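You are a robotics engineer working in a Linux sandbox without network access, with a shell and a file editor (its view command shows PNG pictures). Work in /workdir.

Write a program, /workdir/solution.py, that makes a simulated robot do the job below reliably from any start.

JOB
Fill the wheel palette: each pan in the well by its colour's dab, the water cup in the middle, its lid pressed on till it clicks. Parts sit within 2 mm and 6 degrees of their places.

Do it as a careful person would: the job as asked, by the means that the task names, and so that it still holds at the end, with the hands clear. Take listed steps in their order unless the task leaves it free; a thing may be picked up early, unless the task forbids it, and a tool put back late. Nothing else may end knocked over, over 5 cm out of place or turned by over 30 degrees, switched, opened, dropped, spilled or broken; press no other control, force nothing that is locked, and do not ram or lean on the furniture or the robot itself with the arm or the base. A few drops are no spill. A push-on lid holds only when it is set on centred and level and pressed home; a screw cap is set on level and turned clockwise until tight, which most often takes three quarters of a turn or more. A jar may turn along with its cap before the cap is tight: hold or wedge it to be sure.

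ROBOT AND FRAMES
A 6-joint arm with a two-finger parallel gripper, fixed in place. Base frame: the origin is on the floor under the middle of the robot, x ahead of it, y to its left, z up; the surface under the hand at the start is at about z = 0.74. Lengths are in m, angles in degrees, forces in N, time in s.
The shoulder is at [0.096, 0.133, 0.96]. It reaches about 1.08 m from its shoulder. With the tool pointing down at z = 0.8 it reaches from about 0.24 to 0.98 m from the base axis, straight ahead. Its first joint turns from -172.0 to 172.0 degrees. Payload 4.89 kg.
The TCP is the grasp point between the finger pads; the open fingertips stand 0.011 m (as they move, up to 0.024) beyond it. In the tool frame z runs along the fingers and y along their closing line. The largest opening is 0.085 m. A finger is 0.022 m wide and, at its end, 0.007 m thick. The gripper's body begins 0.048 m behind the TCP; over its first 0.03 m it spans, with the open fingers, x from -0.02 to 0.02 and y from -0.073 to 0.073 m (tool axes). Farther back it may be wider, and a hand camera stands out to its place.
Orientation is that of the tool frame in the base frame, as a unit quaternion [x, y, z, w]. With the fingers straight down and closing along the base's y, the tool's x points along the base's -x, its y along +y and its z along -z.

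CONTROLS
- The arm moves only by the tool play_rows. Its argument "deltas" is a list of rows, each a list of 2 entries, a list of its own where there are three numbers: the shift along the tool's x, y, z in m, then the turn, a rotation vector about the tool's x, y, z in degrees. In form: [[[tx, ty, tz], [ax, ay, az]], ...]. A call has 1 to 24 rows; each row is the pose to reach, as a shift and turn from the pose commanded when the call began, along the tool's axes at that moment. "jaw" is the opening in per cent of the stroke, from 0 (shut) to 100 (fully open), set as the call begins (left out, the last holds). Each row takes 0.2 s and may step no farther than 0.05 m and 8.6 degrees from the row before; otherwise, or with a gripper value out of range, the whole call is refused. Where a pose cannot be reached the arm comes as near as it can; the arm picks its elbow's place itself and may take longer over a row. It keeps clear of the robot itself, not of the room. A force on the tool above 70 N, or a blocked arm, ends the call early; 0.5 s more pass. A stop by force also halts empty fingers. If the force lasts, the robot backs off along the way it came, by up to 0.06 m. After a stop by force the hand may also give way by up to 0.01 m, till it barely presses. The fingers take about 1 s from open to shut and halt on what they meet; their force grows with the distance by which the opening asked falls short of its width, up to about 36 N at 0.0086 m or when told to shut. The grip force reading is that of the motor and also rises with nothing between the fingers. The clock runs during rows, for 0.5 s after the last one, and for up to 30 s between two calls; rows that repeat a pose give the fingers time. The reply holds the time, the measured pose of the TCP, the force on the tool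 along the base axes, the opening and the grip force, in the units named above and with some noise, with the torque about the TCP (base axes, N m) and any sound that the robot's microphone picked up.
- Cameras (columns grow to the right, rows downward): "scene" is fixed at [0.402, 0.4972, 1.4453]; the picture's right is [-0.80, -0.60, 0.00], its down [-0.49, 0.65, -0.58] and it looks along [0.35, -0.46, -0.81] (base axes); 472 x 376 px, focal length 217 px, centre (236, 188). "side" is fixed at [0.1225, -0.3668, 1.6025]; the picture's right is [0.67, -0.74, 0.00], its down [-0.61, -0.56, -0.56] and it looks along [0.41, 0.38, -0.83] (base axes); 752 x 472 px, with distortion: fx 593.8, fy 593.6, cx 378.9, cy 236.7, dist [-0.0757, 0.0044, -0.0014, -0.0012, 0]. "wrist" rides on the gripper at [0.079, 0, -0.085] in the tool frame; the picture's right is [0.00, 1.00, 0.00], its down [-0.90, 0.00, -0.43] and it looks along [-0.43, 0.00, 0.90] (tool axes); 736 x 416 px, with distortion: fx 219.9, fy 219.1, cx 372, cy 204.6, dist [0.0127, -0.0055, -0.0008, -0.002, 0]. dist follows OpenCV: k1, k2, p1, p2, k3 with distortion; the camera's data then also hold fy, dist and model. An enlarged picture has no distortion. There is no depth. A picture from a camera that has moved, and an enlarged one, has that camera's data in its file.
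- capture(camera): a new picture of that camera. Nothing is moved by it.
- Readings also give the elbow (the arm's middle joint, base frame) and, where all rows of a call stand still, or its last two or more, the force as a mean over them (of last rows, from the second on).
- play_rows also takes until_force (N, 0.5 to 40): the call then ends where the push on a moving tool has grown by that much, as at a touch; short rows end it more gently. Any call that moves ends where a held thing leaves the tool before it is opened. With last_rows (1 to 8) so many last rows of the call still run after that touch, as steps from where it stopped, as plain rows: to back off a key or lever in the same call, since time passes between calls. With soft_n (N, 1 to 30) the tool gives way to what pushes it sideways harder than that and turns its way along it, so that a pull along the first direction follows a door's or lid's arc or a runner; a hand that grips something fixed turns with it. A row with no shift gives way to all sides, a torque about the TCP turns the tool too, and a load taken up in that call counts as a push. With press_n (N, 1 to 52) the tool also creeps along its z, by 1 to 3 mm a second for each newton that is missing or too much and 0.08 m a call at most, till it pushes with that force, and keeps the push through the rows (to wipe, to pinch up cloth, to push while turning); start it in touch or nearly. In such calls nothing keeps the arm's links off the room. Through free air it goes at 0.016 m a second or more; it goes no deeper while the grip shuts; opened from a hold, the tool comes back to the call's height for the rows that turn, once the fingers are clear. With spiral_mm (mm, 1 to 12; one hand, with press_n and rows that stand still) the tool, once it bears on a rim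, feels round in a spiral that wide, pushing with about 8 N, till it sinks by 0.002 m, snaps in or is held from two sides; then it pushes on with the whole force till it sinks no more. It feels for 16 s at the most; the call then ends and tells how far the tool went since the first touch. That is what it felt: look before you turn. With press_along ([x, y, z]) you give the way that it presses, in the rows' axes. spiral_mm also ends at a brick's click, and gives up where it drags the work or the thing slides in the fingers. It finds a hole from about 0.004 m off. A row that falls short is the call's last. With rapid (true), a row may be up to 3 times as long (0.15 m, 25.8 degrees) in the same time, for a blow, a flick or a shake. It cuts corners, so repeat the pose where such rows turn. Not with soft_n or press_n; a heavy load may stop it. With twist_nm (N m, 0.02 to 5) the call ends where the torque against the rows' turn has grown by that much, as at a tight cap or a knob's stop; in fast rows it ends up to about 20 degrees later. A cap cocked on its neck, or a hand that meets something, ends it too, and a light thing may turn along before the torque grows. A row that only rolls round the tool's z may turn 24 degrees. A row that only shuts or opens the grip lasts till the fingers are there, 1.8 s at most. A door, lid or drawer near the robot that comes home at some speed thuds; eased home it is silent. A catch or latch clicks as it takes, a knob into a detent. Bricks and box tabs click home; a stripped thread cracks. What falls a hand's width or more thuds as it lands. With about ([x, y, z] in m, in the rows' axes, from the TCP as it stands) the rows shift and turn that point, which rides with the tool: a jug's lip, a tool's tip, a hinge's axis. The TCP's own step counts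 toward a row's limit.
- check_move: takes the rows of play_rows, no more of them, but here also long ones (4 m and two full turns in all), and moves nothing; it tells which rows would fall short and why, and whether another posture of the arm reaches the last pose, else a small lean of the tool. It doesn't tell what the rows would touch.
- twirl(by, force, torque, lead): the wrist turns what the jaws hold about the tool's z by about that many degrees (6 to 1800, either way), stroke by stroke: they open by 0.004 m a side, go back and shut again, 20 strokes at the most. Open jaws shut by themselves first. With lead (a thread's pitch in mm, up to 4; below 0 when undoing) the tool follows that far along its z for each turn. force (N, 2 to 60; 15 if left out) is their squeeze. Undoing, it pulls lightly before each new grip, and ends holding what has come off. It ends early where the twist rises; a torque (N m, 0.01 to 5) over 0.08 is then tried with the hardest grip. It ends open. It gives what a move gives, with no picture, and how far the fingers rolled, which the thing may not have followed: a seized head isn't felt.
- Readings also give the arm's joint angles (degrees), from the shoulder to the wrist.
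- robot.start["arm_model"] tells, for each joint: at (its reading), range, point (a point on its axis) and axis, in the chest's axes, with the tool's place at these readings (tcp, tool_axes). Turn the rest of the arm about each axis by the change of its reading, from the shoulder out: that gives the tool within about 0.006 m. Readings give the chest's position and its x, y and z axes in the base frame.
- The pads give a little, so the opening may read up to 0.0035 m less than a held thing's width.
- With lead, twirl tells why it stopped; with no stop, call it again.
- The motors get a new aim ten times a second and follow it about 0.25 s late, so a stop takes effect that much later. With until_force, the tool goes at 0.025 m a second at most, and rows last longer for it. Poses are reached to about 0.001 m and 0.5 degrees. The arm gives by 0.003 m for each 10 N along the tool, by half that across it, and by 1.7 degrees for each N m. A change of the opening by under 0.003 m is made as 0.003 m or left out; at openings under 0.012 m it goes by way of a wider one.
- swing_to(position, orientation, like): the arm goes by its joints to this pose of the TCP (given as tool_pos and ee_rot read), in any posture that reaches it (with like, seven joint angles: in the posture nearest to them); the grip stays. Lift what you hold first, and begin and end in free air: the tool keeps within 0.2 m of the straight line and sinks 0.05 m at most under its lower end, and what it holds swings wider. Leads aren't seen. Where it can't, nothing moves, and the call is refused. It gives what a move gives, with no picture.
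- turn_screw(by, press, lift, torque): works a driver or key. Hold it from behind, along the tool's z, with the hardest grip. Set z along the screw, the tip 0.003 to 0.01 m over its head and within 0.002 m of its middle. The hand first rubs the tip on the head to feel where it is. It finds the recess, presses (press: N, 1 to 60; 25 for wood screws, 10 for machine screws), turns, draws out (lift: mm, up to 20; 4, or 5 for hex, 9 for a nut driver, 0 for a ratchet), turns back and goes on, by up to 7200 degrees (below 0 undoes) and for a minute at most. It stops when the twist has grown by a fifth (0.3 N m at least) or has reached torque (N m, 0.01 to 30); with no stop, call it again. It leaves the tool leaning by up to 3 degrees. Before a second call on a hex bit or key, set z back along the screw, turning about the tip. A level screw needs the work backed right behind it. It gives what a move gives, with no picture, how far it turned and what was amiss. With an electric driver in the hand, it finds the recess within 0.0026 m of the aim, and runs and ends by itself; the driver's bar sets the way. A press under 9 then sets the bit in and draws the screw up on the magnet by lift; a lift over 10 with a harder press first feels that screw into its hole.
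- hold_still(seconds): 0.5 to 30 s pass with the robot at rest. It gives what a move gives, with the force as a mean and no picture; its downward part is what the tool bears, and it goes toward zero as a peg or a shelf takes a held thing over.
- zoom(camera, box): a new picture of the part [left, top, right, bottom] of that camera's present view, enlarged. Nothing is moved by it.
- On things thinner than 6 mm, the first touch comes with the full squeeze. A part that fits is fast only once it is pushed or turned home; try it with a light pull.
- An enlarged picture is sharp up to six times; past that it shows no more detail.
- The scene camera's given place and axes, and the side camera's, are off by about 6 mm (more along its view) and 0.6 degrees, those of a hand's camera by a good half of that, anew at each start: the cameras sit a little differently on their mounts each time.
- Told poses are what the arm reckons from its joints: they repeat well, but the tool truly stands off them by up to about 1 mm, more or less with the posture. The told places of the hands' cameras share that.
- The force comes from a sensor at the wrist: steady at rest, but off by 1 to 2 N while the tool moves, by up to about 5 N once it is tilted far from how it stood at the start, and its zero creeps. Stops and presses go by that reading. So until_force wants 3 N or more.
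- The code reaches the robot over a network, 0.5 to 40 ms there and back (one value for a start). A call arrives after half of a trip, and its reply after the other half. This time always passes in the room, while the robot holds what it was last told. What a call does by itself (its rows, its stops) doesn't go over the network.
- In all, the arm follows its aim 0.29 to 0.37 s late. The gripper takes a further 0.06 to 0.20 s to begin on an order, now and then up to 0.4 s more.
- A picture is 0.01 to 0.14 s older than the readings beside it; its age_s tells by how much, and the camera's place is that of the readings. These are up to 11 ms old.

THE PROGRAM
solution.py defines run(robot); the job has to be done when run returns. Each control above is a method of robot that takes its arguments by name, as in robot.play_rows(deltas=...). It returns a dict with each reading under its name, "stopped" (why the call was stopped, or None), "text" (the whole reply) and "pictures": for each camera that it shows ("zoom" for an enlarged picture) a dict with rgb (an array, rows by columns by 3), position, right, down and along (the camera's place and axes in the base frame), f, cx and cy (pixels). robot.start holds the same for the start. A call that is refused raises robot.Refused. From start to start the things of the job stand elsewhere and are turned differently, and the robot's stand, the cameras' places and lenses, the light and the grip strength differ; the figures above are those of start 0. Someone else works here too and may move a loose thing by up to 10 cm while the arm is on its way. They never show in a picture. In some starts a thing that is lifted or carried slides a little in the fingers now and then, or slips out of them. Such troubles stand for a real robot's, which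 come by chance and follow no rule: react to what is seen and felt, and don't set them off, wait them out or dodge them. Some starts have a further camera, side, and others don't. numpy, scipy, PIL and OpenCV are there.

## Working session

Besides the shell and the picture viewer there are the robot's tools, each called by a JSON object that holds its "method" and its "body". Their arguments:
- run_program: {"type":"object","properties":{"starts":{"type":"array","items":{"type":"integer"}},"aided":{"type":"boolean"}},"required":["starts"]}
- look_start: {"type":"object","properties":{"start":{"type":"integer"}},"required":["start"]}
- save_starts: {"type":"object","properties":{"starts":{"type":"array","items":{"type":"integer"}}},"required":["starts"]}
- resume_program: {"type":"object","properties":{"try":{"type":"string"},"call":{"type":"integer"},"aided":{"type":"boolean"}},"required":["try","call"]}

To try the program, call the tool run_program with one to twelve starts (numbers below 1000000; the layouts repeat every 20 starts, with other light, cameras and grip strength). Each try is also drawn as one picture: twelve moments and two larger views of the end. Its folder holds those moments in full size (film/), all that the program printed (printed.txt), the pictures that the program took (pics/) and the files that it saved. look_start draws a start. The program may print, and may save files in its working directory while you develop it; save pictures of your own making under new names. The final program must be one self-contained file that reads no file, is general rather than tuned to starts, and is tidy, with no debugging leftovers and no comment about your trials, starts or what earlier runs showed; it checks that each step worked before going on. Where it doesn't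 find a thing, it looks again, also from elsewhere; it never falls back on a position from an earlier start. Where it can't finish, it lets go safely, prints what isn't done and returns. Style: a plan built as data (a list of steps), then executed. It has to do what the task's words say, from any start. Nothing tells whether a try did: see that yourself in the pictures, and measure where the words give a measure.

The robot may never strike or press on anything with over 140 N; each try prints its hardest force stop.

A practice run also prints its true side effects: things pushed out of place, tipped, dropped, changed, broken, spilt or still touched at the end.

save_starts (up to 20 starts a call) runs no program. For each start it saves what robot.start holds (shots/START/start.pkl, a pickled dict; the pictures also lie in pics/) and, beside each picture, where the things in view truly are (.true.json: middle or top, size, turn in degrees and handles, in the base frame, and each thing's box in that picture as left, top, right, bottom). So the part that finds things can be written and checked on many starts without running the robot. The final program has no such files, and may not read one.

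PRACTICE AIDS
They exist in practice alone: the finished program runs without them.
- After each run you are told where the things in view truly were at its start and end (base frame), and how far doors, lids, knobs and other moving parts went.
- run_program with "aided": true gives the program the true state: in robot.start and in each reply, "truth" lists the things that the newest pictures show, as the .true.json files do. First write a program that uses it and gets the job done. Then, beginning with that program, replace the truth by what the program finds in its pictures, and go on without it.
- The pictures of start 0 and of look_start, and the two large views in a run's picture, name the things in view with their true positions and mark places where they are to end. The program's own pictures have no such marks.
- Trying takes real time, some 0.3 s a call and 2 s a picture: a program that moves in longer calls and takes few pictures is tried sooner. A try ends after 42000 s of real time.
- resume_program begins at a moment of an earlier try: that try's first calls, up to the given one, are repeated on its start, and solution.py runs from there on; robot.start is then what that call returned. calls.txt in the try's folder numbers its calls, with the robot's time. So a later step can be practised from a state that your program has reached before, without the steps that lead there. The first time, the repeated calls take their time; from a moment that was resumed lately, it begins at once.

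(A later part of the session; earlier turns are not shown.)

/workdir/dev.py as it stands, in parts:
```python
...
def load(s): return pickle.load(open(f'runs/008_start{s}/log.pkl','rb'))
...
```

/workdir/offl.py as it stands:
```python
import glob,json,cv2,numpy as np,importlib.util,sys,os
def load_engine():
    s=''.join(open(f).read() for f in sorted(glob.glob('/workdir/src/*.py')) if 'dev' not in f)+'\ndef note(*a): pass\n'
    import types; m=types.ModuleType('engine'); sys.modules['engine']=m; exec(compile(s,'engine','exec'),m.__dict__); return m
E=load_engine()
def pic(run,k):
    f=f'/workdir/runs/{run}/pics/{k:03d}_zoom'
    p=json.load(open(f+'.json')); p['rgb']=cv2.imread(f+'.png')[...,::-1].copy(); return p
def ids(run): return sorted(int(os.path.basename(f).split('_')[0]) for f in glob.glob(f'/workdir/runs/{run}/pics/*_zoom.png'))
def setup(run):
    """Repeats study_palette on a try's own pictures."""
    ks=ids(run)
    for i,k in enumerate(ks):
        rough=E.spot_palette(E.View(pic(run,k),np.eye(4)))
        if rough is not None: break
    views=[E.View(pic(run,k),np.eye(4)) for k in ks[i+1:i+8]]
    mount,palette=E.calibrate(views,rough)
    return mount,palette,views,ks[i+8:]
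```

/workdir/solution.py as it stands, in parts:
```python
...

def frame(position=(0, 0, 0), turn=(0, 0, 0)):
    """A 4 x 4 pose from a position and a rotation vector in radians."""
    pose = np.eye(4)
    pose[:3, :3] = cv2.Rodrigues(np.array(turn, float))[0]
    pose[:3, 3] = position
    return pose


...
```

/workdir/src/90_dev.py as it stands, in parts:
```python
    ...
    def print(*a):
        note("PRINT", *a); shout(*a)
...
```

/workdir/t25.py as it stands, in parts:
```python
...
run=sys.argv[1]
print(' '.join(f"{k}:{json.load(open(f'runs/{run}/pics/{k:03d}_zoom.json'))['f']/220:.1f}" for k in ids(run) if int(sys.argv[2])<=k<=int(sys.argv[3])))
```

{"method": "run_program", "body": {"starts": [80,81,83,85,88,89,90,92,94,97,113,115], "aided": false}}

```text
start 80: the program ran to its end; ended at 511 s after 403 calls; force stops 0; side effects: none; picture: runs/036_start80/film.png
truly, at the start (base frame, m): red watercolour pan middle [0.443, 0.013, 0.746], turned -48.0 degrees; orange watercolour pan middle [0.52, -0.291, 0.752], turned 119.0 degrees; yellow watercolour pan middle [0.58, 0.315, 0.754], turned 45.0 degrees; green watercolour pan middle [0.55, -0.123, 0.754], turned -178.0 degrees; teal watercolour pan middle [0.594, 0.231, 0.754], turned 8.0 degrees; blue watercolour pan middle [0.492, 0.282, 0.754], turned 126.0 degrees; purple watercolour pan middle [0.491, -0.146, 0.754], turned -33.0 degrees; pink watercolour pan middle [0.524, 0.231, 0.754], turned 2.0 degrees; brown watercolour pan middle [0.594, 0.171, 0.754], turned -1.0 degrees; water cup middle [0.641, -0.125, 0.768], turned -108.0 degrees; cup lid middle [0.637, -0.287, 0.753], turned 93.0 degrees; wheel palette middle [0.589, 0.026, 0.754], turned -90.0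 degrees; palette project board middle [0.594, 0.026, 0.744], turned -90.0 degrees; palette leaflet middle [0.854, -0.042, 0.873], turned -91.0 degrees
truly, at the end (base frame, m): red watercolour pan middle [0.651, 0.026, 0.762], turned 0.0 degrees; orange watercolour pan middle [0.637, -0.014, 0.762], turned 140.0 degrees; yellow watercolour pan middle [0.601, -0.035, 0.762], turned -80.0 degrees; green watercolour pan middle [0.558, -0.027, 0.762], turned -120.0 degrees; teal watercolour pan middle [0.531, 0.005, 0.762], turned 20.0 degrees; blue watercolour pan middle [0.531, 0.047, 0.762], turned 160.0 degrees; purple watercolour pan middle [0.558, 0.079, 0.762], turned -60.0 degrees; pink watercolour pan middle [0.6, 0.088, 0.762], turned 80.0 degrees; brown watercolour pan middle [0.637, 0.066, 0.762], turned 40.0 degrees; water cup middle [0.589, 0.026, 0.776], turned -108.0 degrees; cup lid middle [0.589, 0.026, 0.792], turned -179.0 degrees; wheel palette middle [0.589, 0.026, 0.754], turned -90.0 degrees; palette project board middle [0.594, 0.026, 0.744], turned -90.0 degrees; palette leaflet middle [0.854, -0.042, 0.873], turned -91.0 degrees
The palette is filled and the lid is on.

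start 81: the program ran to its end; ended at 582 s after 427 calls; force stops 0; side effects: none; picture: runs/036_start81/film.png
truly, at the start (base frame, m): red watercolour pan middle [0.444, 0.015, 0.746], turned 28.0 degrees; orange watercolour pan middle [0.606, -0.283, 0.754], turned 24.0 degrees; yellow watercolour pan middle [0.625, 0.308, 0.754], turned -87.0 degrees; green watercolour pan middle [0.535, -0.132, 0.754], turned -112.0 degrees; teal watercolour pan middle [0.644, 0.231, 0.754], turned 8.0 degrees; blue watercolour pan middle [0.517, 0.315, 0.751], turned -174.0 degrees; purple watercolour pan middle [0.574, -0.179, 0.754], turned -5.0 degrees; pink watercolour pan middle [0.508, 0.223, 0.746], turned -66.0 degrees; brown watercolour pan middle [0.644, 0.171, 0.754], turned -1.0 degrees; water cup middle [0.714, -0.146, 0.768], turned 178.0 degrees; cup lid middle [0.691, -0.259, 0.754], turned 31.0 degrees; painting cloth middle [0.661, 0.507, 0.76], its own corners [[0.643, 0.504, 0.741], [0.602, 0.426, 0.747], [0.706, 0.477, 0.741], [0.756, 0.613, 0.758]], 29% lying open
truly, at the end (base frame, m): red watercolour pan middle [0.701, 0.026, 0.762], turned 0.0 degrees; orange watercolour pan middle [0.687, -0.014, 0.762], turned -40.0 degrees; yellow watercolour pan middle [0.65, -0.035, 0.762], turned -80.0 degrees; green watercolour pan middle [0.608, -0.027, 0.762], turned -120.0 degrees; teal watercolour pan middle [0.581, 0.005, 0.762], turned 20.0 degrees; blue watercolour pan middle [0.581, 0.047, 0.762], turned 159.0 degrees; purple watercolour pan middle [0.608, 0.08, 0.762], turned -60.0 degrees; pink watercolour pan middle [0.65, 0.087, 0.762], turned 80.0 degrees; brown watercolour pan middle [0.687, 0.066, 0.762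], turned 40.0 degrees; water cup middle [0.64, 0.026, 0.776], turned 179.0 degrees; cup lid middle [0.64, 0.026, 0.792], turned 29.0 degrees; wheel palette middle [0.639, 0.026, 0.754], turned -90.0 degrees; palette project board middle [0.644, 0.026, 0.744], turned -90.0 degrees
The palette is filled and the lid is on.

start 83: the program ran to its end; ended at 497 s after 391 calls; force stops 0; side effects: none; picture: runs/036_start83/film.png
truly, at the start (base frame, m): red watercolour pan middle [0.566, 0.122, 0.754], turned -127.0 degrees; orange watercolour pan middle [0.531, -0.27, 0.754], turned -42.0 degrees; yellow watercolour pan middle [0.648, 0.271, 0.754], turned -4.0 degrees; green watercolour pan middle [0.583, -0.161, 0.754], turned 171.0 degrees; teal watercolour pan middle [0.718, 0.176, 0.754], turned -44.0 degrees; blue watercolour pan middle [0.562, 0.263, 0.754], turned -67.0 degrees; purple watercolour pan middle [0.577, -0.244, 0.754], turned -104.0 degrees; pink watercolour pan middle [0.533, 0.179, 0.754], turned -23.0 degrees; brown watercolour pan middle [0.637, 0.139, 0.754], turned -58.0 degrees; water cup middle [0.752, -0.223, 0.768], turned 130.0 degrees; cup lid middle [0.734, -0.347, 0.751], turned 96.0 degrees; painting cloth middle [0.661, 0.457, 0.76], its own corners [[0.643, 0.454, 0.741], [0.602, 0.376, 0.747], [0.706, 0.427, 0.741], [0.755, 0.563, 0.758]], 29% lying open
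truly, at the end (base frame, m): red watercolour pan middle [0.701, -0.024, 0.762], turned 180.0 degrees; orange watercolour pan middle [0.687, -0.064, 0.762], turned -40.0 degrees; yellow watercolour pan middle [0.65, -0.085, 0.762], turned -80.0 degrees; green watercolour pan middle [0.608, -0.077, 0.762], turned -120.0 degrees; teal watercolour pan middle [0.581, -0.045, 0.762], turned 20.0 degrees; blue watercolour pan middle [0.581, -0.003, 0.762], turned -20.0 degrees; purple watercolour pan middle [0.608, 0.03, 0.762], turned 120.0 degrees; pink watercolour pan middle [0.65, 0.038, 0.762], turned 80.0 degrees; brown watercolour pan middle [0.687, 0.016, 0.762], turned 40.0 degrees; water cup middle [0.64, -0.024, 0.776], turned 130.0 degrees; cup lid middle [0.64, -0.024, 0.792], turned -175.0 degrees; wheel palette middle [0.639, -0.024, 0.754], turned -90.0 degrees; palette project board middle [0.644, -0.024, 0.744], turned -90.0 degrees
The palette is filled and the lid is on.

start 85: the program ran to its end; ended at 534 s after 428 calls; force stops 0; side effects: none; picture: runs/036_start85/film.png
truly, at the start (base frame, m): red watercolour pan middle [0.674, 0.071, 0.754], turned -6.0 degrees; orange watercolour pan middle [0.704, -0.339, 0.754], turned -5.0 degrees; yellow watercolour pan middle [0.812, 0.213, 0.754], turned -175.0 degrees; green watercolour pan middle [0.674, -0.219, 0.754], turned 9.0 degrees; teal watercolour pan middle [0.822, 0.118, 0.754], turned -132.0 degrees; blue watercolour pan middle [0.648, 0.206, 0.754], turned 146.0 degrees; purple watercolour pan middle [0.674, -0.279, 0.754], turned -5.0 degrees; pink watercolour pan middle [0.697, 0.144, 0.754], turned -152.0 degrees; brown watercolour pan middle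 [0.813, 0.065, 0.754], turned -144.0 degrees; water cup middle [0.728, -0.259, 0.768], turned 6.0 degrees; cup lid middle [0.796, -0.374, 0.754], turned 154.0 degrees; wheel palette middle [0.739, -0.074, 0.754], turned -90.0 degrees; palette project board middle [0.744, -0.074, 0.744], turned -90.0 degrees
truly, at the end (base frame, m): red watercolour pan middle [0.801, -0.074, 0.762], turned 0.0 degrees; orange watercolour pan middle [0.787, -0.114, 0.762], turned -40.0 degrees; yellow watercolour pan middle [0.75, -0.135, 0.762], turned 100.0 degrees; green watercolour pan middle [0.708, -0.127, 0.762], turned 61.0 degrees; teal watercolour pan middle [0.681, -0.095, 0.762], turned -160.0 degrees; blue watercolour pan middle [0.681, -0.053, 0.762], turned 160.0 degrees; purple watercolour pan middle [0.708, -0.021, 0.762], turned -60.0 degrees; pink watercolour pan middle [0.75, -0.013, 0.762], turned -99.0 degrees; brown watercolour pan middle [0.787, -0.034, 0.762], turned -140.0 degrees; water cup middle [0.74, -0.074, 0.776], turned 7.0 degrees; cup lid middle [0.74, -0.074, 0.792], turned 155.0 degrees; wheel palette middle [0.739, -0.074, 0.754], turned -90.0 degrees; palette project board middle [0.744, -0.074, 0.744], turned -90.0 degrees
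Setback in 'put the yellow pan in its well': it has been moved.
The palette is filled and the lid is on.

start 88: the program ran to its end; ended at 531 s after 395 calls; force stops 0; side effects: none; picture: runs/036_start88/film.png
truly, at the start (base frame, m): red watercolour pan middle [0.635, 0.282, 0.754], turned 117.0 degrees; orange watercolour pan middle [0.661, -0.157, 0.754], turned 176.0 degrees; yellow watercolour pan middle [0.721, 0.441, 0.752], turned 108.0 degrees; green watercolour pan middle [0.674, -0.019, 0.754], turned 9.0 degrees; teal watercolour pan middle [0.793, 0.32, 0.754], turned 136.0 degrees; blue watercolour pan middle [0.611, 0.369, 0.751], turned 16.0 degrees; purple watercolour pan middle [0.674, -0.079, 0.754], turned -5.0 degrees; pink watercolour pan middle [0.674, 0.331, 0.754], turned 2.0 degrees; brown watercolour pan middle [0.744, 0.271, 0.754], turned -1.0 degrees; water cup middle [0.742, -0.054, 0.768], turned 45.0 degrees; cup lid middle [0.748, -0.177, 0.754], turned 38.0 degrees; wheel palette middle [0.739, 0.126, 0.754], turned -90.0 degrees
truly, at the end (base frame, m): red watercolour pan middle [0.801, 0.127, 0.762], turned 180.0 degrees; orange watercolour pan middle [0.787, 0.086, 0.762], turned 140.0 degrees; yellow watercolour pan middle [0.75, 0.065, 0.762], turned -80.0 degrees; green watercolour pan middle [0.708, 0.073, 0.762], turned 60.0 degrees; teal watercolour pan middle [0.681, 0.105, 0.762], turned -160.0 degrees; blue watercolour pan middle [0.681, 0.147, 0.762], turned 160.0 degrees; purple watercolour pan middle [0.709, 0.18, 0.762], turned -60.0 degrees; pink watercolour pan middle [0.75, 0.188, 0.762], turned 80.0 degrees; brown watercolour pan middle [0.786, 0.166, 0.762],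 turned 40.0 degrees; water cup middle [0.74, 0.126, 0.776], turned 43.0 degrees; cup lid middle [0.74, 0.126, 0.792], turned 38.0 degrees; wheel palette middle [0.739, 0.126, 0.754], turned -90.0 degrees; palette project board middle [0.744, 0.126, 0.744], turned -90.0 degrees
The palette is filled and the lid is on.

start 89: the program ran to its end; ended at 502 s after 390 calls; force stops 0; side effects: none; picture: runs/036_start89/film.png
truly, at the start (base frame, m): red watercolour pan middle [0.655, 0.26, 0.754], turned -151.0 degrees; orange watercolour pan middle [0.643, -0.143, 0.754], turned 138.0 degrees; yellow watercolour pan middle [0.833, 0.362, 0.754], turned 28.0 degrees; green watercolour pan middle [0.652, -0.005, 0.754], turned -159.0 degrees; teal watercolour pan middle [0.847, 0.311, 0.754], turned 165.0 degrees; blue watercolour pan middle [0.682, 0.419, 0.754], turned -35.0 degrees; purple watercolour pan middle [0.645, -0.075, 0.754], turned -17.0 degrees; pink watercolour pan middle [0.692, 0.345, 0.754], turned -86.0 degrees; brown watercolour pan middle [0.744, 0.271, 0.754], turned -1.0 degrees; water cup middle [0.832, -0.044, 0.768], turned 101.0 degrees; cup lid middle [0.739, -0.12, 0.754], turned -171.0 degrees; wheel palette middle [0.739, 0.126, 0.754], turned -90.0 degrees; palette project board middle [0.744, 0.126, 0.744], turned -90.0 degrees
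truly, at the end (base frame, m): red watercolour pan middle [0.801, 0.126, 0.762], turned -180.0 degrees; orange watercolour pan middle [0.787, 0.086, 0.762], turned 140.0 degrees; yellow watercolour pan middle [0.75, 0.064, 0.762], turned -80.0 degrees; green watercolour pan middle [0.708, 0.073, 0.762], turned -120.0 degrees; teal watercolour pan middle [0.681, 0.105, 0.762], turned -160.0 degrees; blue watercolour pan middle [0.681, 0.147, 0.762], turned -20.0 degrees; purple watercolour pan middle [0.708, 0.179, 0.762], turned -60.0 degrees; pink watercolour pan middle [0.75, 0.187, 0.762], turned 80.0 degrees; brown watercolour pan middle [0.787, 0.166, 0.762], turned 40.0 degrees; water cup middle [0.74, 0.126, 0.776], turned 101.0 degrees; cup lid middle [0.74, 0.126, 0.792], turned -175.0 degrees; wheel palette middle [0.739, 0.126, 0.754], turned -90.0 degrees; palette project board middle [0.744, 0.126, 0.744], turned -90.0 degrees
The palette is filled and the lid is on.

start 90: the program ran to its end; ended at 570 s after 442 calls; force stops 0; side effects: none; picture: runs/036_start90/film.png
truly, at the start (base frame, m): red watercolour pan middle [0.496, 0.091, 0.746], turned 136.0 degrees; orange watercolour pan middle [0.61, -0.271, 0.754], turned 177.0 degrees; yellow watercolour pan middle [0.727, 0.274, 0.754], turned 42.0 degrees; green watercolour pan middle [0.624, -0.119, 0.754], turned 9.0 degrees; teal watercolour pan middle [0.713, 0.222, 0.754], turned -59.0 degrees; blue watercolour pan middle [0.599, 0.312, 0.754], turned 129.0 degrees; purple watercolour pan middle [0.624, -0.179, 0.754], turned -5.0 degrees; pink watercolour pan middle [0.578, 0.234, 0.754], turned -78.0 degrees; brown watercolour pan middle [0.708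, 0.16, 0.754], turned 76.0 degrees; water cup middle [0.75, -0.162, 0.768], turned -22.0 degrees; cup lid middle [0.806, -0.239, 0.754], turned -43.0 degrees; wheel palette middle [0.689, 0.026, 0.754], turned -90.0 degrees; palette project board middle [0.694, 0.026, 0.744], turned -90.0 degrees
truly, at the end (base frame, m): red watercolour pan middle [0.751, 0.026, 0.762], turned -180.0 degrees; orange watercolour pan middle [0.737, -0.014, 0.762], turned 140.0 degrees; yellow watercolour pan middle [0.7, -0.035, 0.762], turned -80.0 degrees; green watercolour pan middle [0.659, -0.027, 0.762], turned 60.0 degrees; teal watercolour pan middle [0.631, 0.005, 0.762], turned 20.0 degrees; blue watercolour pan middle [0.631, 0.047, 0.762], turned 160.0 degrees; purple watercolour pan middle [0.658, 0.08, 0.762], turned -60.0 degrees; pink watercolour pan middle [0.7, 0.087, 0.762], turned 81.0 degrees; brown watercolour pan middle [0.736, 0.066, 0.762], turned 40.0 degrees; water cup middle [0.69, 0.026, 0.776], turned -22.0 degrees; cup lid middle [0.69, 0.026, 0.792], turned -44.0 degrees; wheel palette middle [0.689, 0.026, 0.754], turned -90.0 degrees; palette project board middle [0.694, 0.026, 0.744], turned -90.0 degrees
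Setback in 'put the pink pan in its well': it isn't between the fingers.
The palette is filled and the lid is on.

start 92: the program ran to its end; ended at 526 s after 409 calls; force stops 0; side effects: none; picture: runs/036_start92/film.png
truly, at the start (base frame, m): red watercolour pan middle [0.624, 0.092, 0.754], turned -125.0 degrees; orange watercolour pan middle [0.612, -0.396, 0.746], turned -174.0 degrees; yellow watercolour pan middle [0.662, 0.231, 0.754], turned 77.0 degrees; green watercolour pan middle [0.594, -0.214, 0.754], turned -90.0 degrees; teal watercolour pan middle [0.685, 0.145, 0.754], turned 102.0 degrees; blue watercolour pan middle [0.572, 0.245, 0.75], turned -170.0 degrees; purple watercolour pan middle [0.621, -0.269, 0.754], turned 92.0 degrees; pink watercolour pan middle [0.617, 0.171, 0.754], turned 176.0 degrees; brown watercolour pan middle [0.81, 0.101, 0.754], turned -13.0 degrees; water cup middle [0.692, -0.22, 0.768], turned 103.0 degrees; cup lid middle [0.774, -0.31, 0.754], turned 60.0 degrees; wheel palette middle [0.689, -0.074, 0.754], turned -90.0 degrees; palette project board middle [0.694, -0.074, 0.744], turned -90.0 degrees; palette leaflet middle [0.96, -0.088, 0.873], turned -87.0 degrees; painting cloth middle [0.711, 0.407, 0.76], its own corners [[0.693, 0.404, 0.741], [0.652, 0.326, 0.747], [0.756, 0.377, 0.741], [0.805, 0.513, 0.758]], 29% lying open
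truly, at the end (base frame, m): red watercolour pan middle [0.751, -0.073, 0.762], turned 180.0 degrees; orange watercolour pan middle [0.737, -0.114, 0.762], turned 140.0 degrees; yellow watercolour pan middle [0.7, -0.135, 0.762], turned -80.0 degrees; green watercolour pan middle [0.659, -0.127, 0.762], turned -120.0 degrees; teal watercolour pan middle [0.631, -0.095, 0.762], turned -160.0 degrees; blue watercolour pan middle [0.631, -0.053, 0.762], turned 160.0 degrees; purple watercolour pan middle [0.658, -0.021, 0.762], turned 120.0 degrees; pink watercolour pan middle [0.7, -0.013, 0.762], turned -100.0 degrees; brown watercolour pan middle [0.737, -0.034, 0.762], turned 40.0 degrees; water cup middle [0.69, -0.074, 0.776], turned 104.0 degrees; cup lid middle [0.69, -0.074, 0.792], turned 60.0 degrees; wheel palette middle [0.689, -0.074, 0.754], turned -90.0 degrees; palette project board middle [0.694, -0.074, 0.744], turned -90.0 degrees
The palette is filled and the lid is on.

start 94: the program ran to its end; ended at 522 s after 395 calls; force stops 0; side effects: none; picture: runs/036_start94/film.png
truly, at the start (base frame, m): red watercolour pan middle [0.5, 0.092, 0.746], turned -99.0 degrees; orange watercolour pan middle [0.658, -0.211, 0.754], turned -57.0 degrees; yellow watercolour pan middle [0.732, 0.346, 0.754], turned 136.0 degrees; green watercolour pan middle [0.66, -0.057, 0.754], turned 5.0 degrees; teal watercolour pan middle [0.712, 0.292, 0.754], turned -165.0 degrees; blue watercolour pan middle [0.595, 0.335, 0.754], turned -102.0 degrees; purple watercolour pan middle [0.626, -0.144, 0.754], turned 141.0 degrees; pink watercolour pan middle [0.649, 0.279, 0.754], turned 170.0 degrees; brown watercolour pan middle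 [0.694, 0.221, 0.754], turned -1.0 degrees; water cup middle [0.745, -0.1, 0.768], turned 104.0 degrees; cup lid middle [0.804, -0.21, 0.754], turned -1.0 degrees
truly, at the end (base frame, m): red watercolour pan middle [0.752, 0.076, 0.762], turned 180.0 degrees; orange watercolour pan middle [0.737, 0.036, 0.762], turned -40.0 degrees; yellow watercolour pan middle [0.7, 0.015, 0.762], turned 100.0 degrees; green watercolour pan middle [0.658, 0.023, 0.762], turned 60.0 degrees; teal watercolour pan middle [0.631, 0.055, 0.762], turned -160.0 degrees; blue watercolour pan middle [0.631, 0.098, 0.762], turned 160.0 degrees; purple watercolour pan middle [0.658, 0.129, 0.762], turned 120.0 degrees; pink watercolour pan middle [0.701, 0.137, 0.762], turned -100.0 degrees; brown watercolour pan middle [0.737, 0.116, 0.762], turned 40.0 degrees; water cup middle [0.69, 0.077, 0.776], turned 102.0 degrees; cup lid middle [0.69, 0.077, 0.792], turned -1.0 degrees; wheel palette middle [0.689, 0.076, 0.754], turned -90.0 degrees; palette project board middle [0.694, 0.076, 0.744], turned -90.0 degrees
The palette is filled and the lid is on.

start 97: the program ran to its end; ended at 537 s after 420 calls; force stops 0; side effects: none; picture: runs/036_start97/film.png
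truly, at the start (base frame, m): red watercolour pan middle [0.528, 0.176, 0.754], turned 146.0 degrees; orange watercolour pan middle [0.538, -0.278, 0.754], turned 37.0 degrees; yellow watercolour pan middle [0.727, 0.27, 0.754], turned -105.0 degrees; green watercolour pan middle [0.536, -0.17, 0.754], turned -104.0 degrees; teal watercolour pan middle [0.627, 0.221, 0.754], turned -122.0 degrees; blue watercolour pan middle [0.573, 0.315, 0.754], turned 178.0 degrees; purple watercolour pan middle [0.61, -0.19, 0.754], turned -136.0 degrees; pink watercolour pan middle [0.53, 0.226, 0.754], turned -22.0 degrees; brown watercolour pan middle [0.704, 0.199, 0.754], turned 34.0 degrees; water cup middle [0.754, -0.16, 0.768], turned -177.0 degrees; cup lid middle [0.702, -0.279, 0.754], turned -126.0 degrees; wheel palette middle [0.639, 0.026, 0.754], turned -90.0 degrees; palette project board middle [0.644, 0.026, 0.744], turned -90.0 degrees
truly, at the end (base frame, m): red watercolour pan middle [0.701, 0.026, 0.762], turned -180.0 degrees; orange watercolour pan middle [0.686, -0.014, 0.762], turned -40.0 degrees; yellow watercolour pan middle [0.65, -0.035, 0.762], turned 100.0 degrees; green watercolour pan middle [0.609, -0.027, 0.762], turned -120.0 degrees; teal watercolour pan middle [0.581, 0.005, 0.762], turned -160.0 degrees; blue watercolour pan middle [0.581, 0.047, 0.762], turned 160.0 degrees; purple watercolour pan middle [0.608, 0.08, 0.762], turned 120.0 degrees; pink watercolour pan middle [0.65, 0.087, 0.762], turned 80.0 degrees; brown watercolour pan middle [0.687, 0.066, 0.762], turned 40.0 degrees; water cup middle [0.64, 0.026, 0.776], turned -177.0 degrees; cup lid middle [0.64, 0.026, 0.792], turned -126.0 degrees; wheel palette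 middle [0.639, 0.026, 0.754], turned -90.0 degrees; palette project board middle [0.644, 0.026, 0.744], turned -90.0 degrees; palette leaflet middle [0.889, 0.002, 0.873], turned -90.0 degrees
Setback in 'put the yellow pan in its well': it has been moved.
The palette is filled and the lid is on.

start 113: the program ran to its end; ended at 536 s after 417 calls; force stops 0; side effects: none; picture: runs/036_start113/film.png
truly, at the start (base frame, m): red watercolour pan middle [0.531, 0.138, 0.754], turned 137.0 degrees; orange watercolour pan middle [0.584, -0.303, 0.754], turned 132.0 degrees; yellow watercolour pan middle [0.727, 0.261, 0.754], turned -119.0 degrees; green watercolour pan middle [0.591, -0.152, 0.754], turned -169.0 degrees; teal watercolour pan middle [0.677, 0.176, 0.754], turned 78.0 degrees; blue watercolour pan middle [0.614, 0.247, 0.754], turned 80.0 degrees; purple watercolour pan middle [0.57, -0.217, 0.754], turned 98.0 degrees; pink watercolour pan middle [0.53, 0.27, 0.754], turned -121.0 degrees; brown watercolour pan middle [0.644, 0.121, 0.754], turned -1.0 degrees; water cup middle [0.704, -0.202, 0.768], turned 14.0 degrees; cup lid middle [0.69, -0.341, 0.752], turned 121.0 degrees; painting cloth middle [0.661, 0.457, 0.76], its own corners [[0.643, 0.454, 0.741], [0.602, 0.376, 0.747], [0.706, 0.427, 0.741], [0.756, 0.563, 0.758]], 29% lying open
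truly, at the end (base frame, m): red watercolour pan middle [0.701, -0.024, 0.762], turned 180.0 degrees; orange watercolour pan middle [0.687, -0.064, 0.762], turned 140.0 degrees; yellow watercolour pan middle [0.65, -0.085, 0.762], turned 100.0 degrees; green watercolour pan middle [0.608, -0.078, 0.762], turned -120.0 degrees; teal watercolour pan middle [0.581, -0.045, 0.762], turned 20.0 degrees; blue watercolour pan middle [0.581, -0.003, 0.762], turned -20.0 degrees; purple watercolour pan middle [0.608, 0.029, 0.762], turned 120.0 degrees; pink watercolour pan middle [0.65, 0.037, 0.762], turned -100.0 degrees; brown watercolour pan middle [0.687, 0.016, 0.762], turned 40.0 degrees; water cup middle [0.64, -0.024, 0.776], turned 12.0 degrees; cup lid middle [0.64, -0.024, 0.792], turned -171.0 degrees; wheel palette middle [0.639, -0.024, 0.754], turned -90.0 degrees; palette project board middle [0.644, -0.024, 0.744], turned -90.0 degrees; palette leaflet middle [0.884, 0.009, 0.873], turned -89.0 degrees
Setback in 'put the yellow pan in its well': it has been moved.
The palette is filled and the lid is on.

start 115: the program ran to its end; ended at 508 s after 399 calls; force stops 0; side effects: none; picture: runs/036_start115/film.png
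truly, at the start (base frame, m): red watercolour pan middle [0.525, 0.106, 0.754], turned -141.0 degrees; orange watercolour pan middle [0.572, -0.317, 0.754], turned -177.0 degrees; yellow watercolour pan middle [0.687, 0.298, 0.746], turned 173.0 degrees; green watercolour pan middle [0.608, -0.176, 0.754], turned -11.0 degrees; teal watercolour pan middle [0.644, 0.181, 0.754], turned 8.0 degrees; blue watercolour pan middle [0.545, 0.231, 0.754], turned 162.0 degrees; purple watercolour pan middle [0.552, -0.221, 0.754], turned -59.0 degrees; pink watercolour pan middle [0.574, 0.181, 0.754], turned 2.0 degrees; brown watercolour pan middle [0.695, 0.155, 0.754], turned -44.0 degrees; water cup middle [0.711, -0.169, 0.768], turned -32.0 degrees; cup lid middle [0.72, -0.268, 0.754], turned -8.0 degrees; wheel palette middle [0.639, -0.024, 0.754], turned -90.0 degrees; palette project board middle [0.644, -0.024, 0.744], turned -90.0 degrees; palette leaflet middle [0.901, -0.06, 0.873], turned -96.0 degrees
truly, at the end (base frame, m): red watercolour pan middle [0.701, -0.024, 0.762], turned -180.0 degrees; orange watercolour pan middle [0.687, -0.064, 0.762], turned 140.0 degrees; yellow watercolour pan middle [0.65, -0.085, 0.762], turned 100.0 degrees; green watercolour pan middle [0.608, -0.077, 0.762], turned 60.0 degrees; teal watercolour pan middle [0.581, -0.045, 0.762], turned 20.0 degrees; blue watercolour pan middle [0.581, -0.003, 0.762], turned 160.0 degrees; purple watercolour pan middle [0.608, 0.029, 0.762], turned -60.0 degrees; pink watercolour pan middle [0.65, 0.037, 0.762], turned 80.0 degrees; brown watercolour pan middle [0.687, 0.016, 0.762], turned 40.0 degrees; water cup middle [0.64, -0.024, 0.776], turned -32.0 degrees; cup lid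 middle [0.64, -0.024, 0.792], turned -8.0 degrees; wheel palette middle [0.639, -0.024, 0.754], turned -90.0 degrees; palette project board middle [0.644, -0.024, 0.744], turned -90.0 degrees
The palette is filled and the lid is on.
```

```bash
cd /workdir && cmp solution.py old/final_c.py && echo final && cat > t32.py <<'E'
from offl import *
import glob
tiles=[]
for d in sorted(glob.glob('runs/036_start*')):
    run=d[5:]; calls=[l.split()[-1] for l in open(d+'/calls.txt')]
    z=[i for i,c in enumerate(calls) if c=='zoom']
    print(run,'moves in the press',z[-7]-z[-8]-1)
for s in (85,97,113,90):
    run=f'036_start{s}'; ks=ids(run)
    P=[json.load(open(f'runs/{run}/pics/{k:03d}_zoom.json')) for k in ks]
    i=[i for i,p in enumerate(P) if p['position'][2]>1.1 and i>12][0]
    print(run,'recovery at',ks[i],ks[i-4:i+1])
    for k in ks[i-3:i]+[ks[i]]:
        im=cv2.resize(pic(run,k)['rgb'][...,::-1],(360,203),interpolation=cv2.INTER_AREA); cv2.putText(im,f'{s}:{k}',(3,14),0,.5,(255,0,255),1); tiles.append(im)
cv2.imwrite('v/setbacks36.png',np.vstack([np.hstack(tiles[i:i+4]) for i in range(0,len(tiles),4)]))
E
python t32.py
```

```text
final
036_start113 moves in the press 9
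036_start115 moves in the press 9
036_start80 moves in the press 9
036_start81 moves in the press 9
036_start83 moves in the press 10
036_start85 moves in the press 9
036_start88 moves in the press 10
036_start89 moves in the press 10
036_start90 moves in the press 9
036_start92 moves in the press 9
036_start94 moves in the press 9
036_start97 moves in the press 9
036_start85 recovery at 40 [29, 31, 32, 36, 40]
036_start97 recovery at 40 [29, 31, 32, 36, 40]
036_start113 recovery at 40 [29, 31, 32, 36, 40]
036_start90 recovery at 315 [299, 300, 303, 307, 315]
```

View /workdir/v/setbacks36.png

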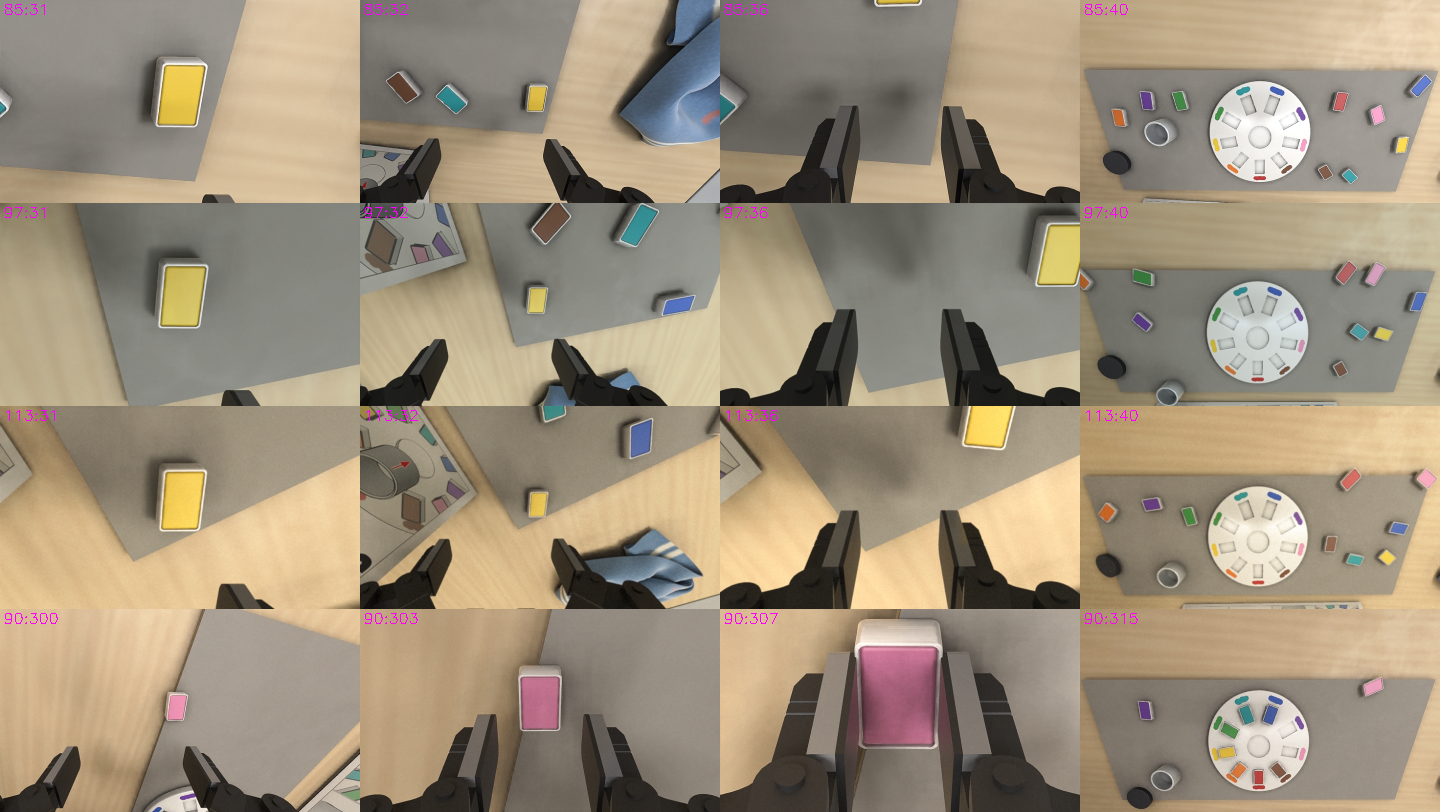

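View /workdir/runs/036_start90/film.png

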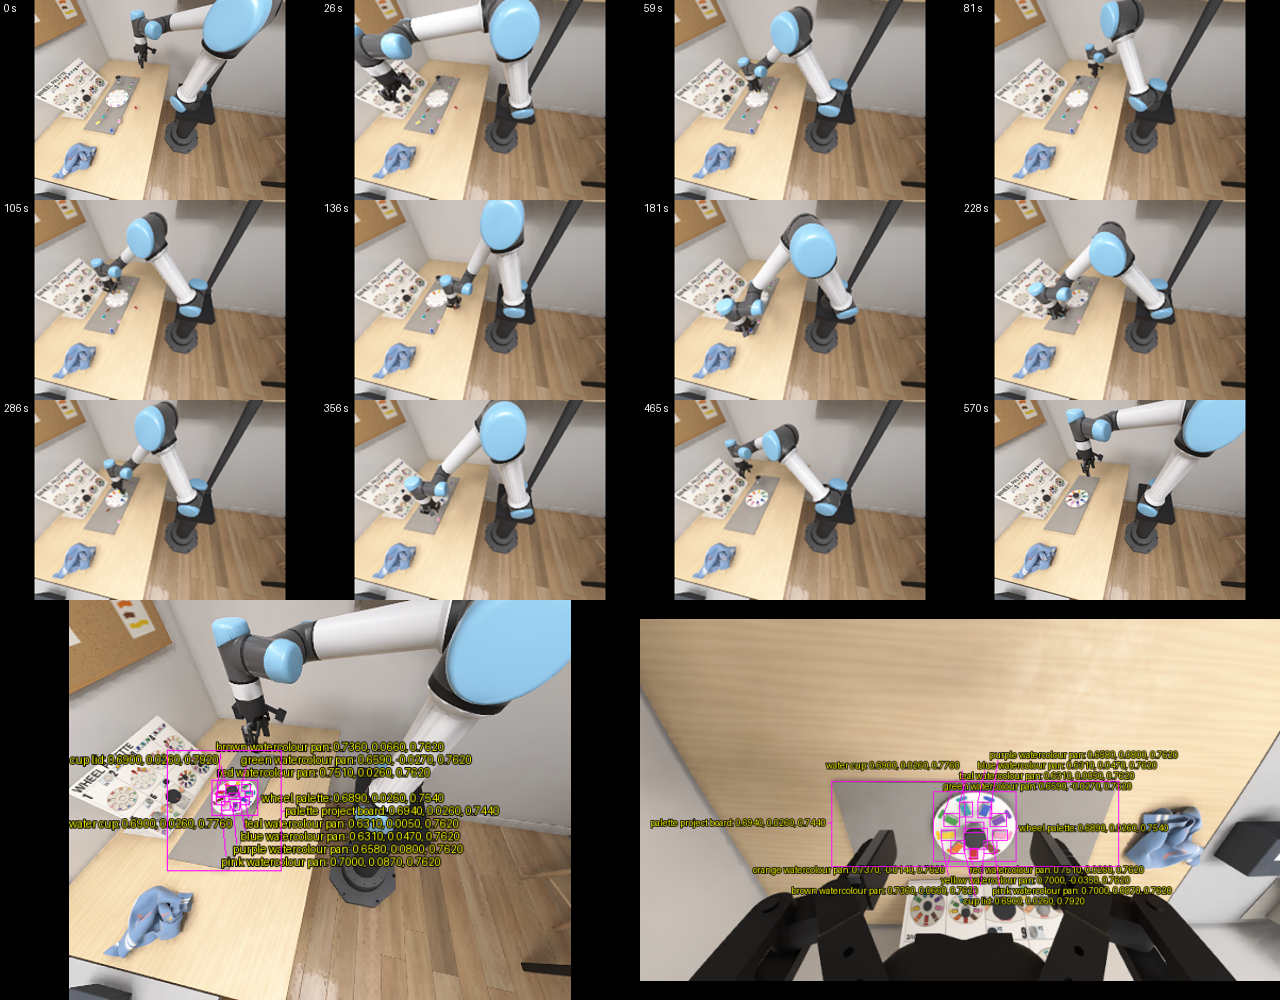

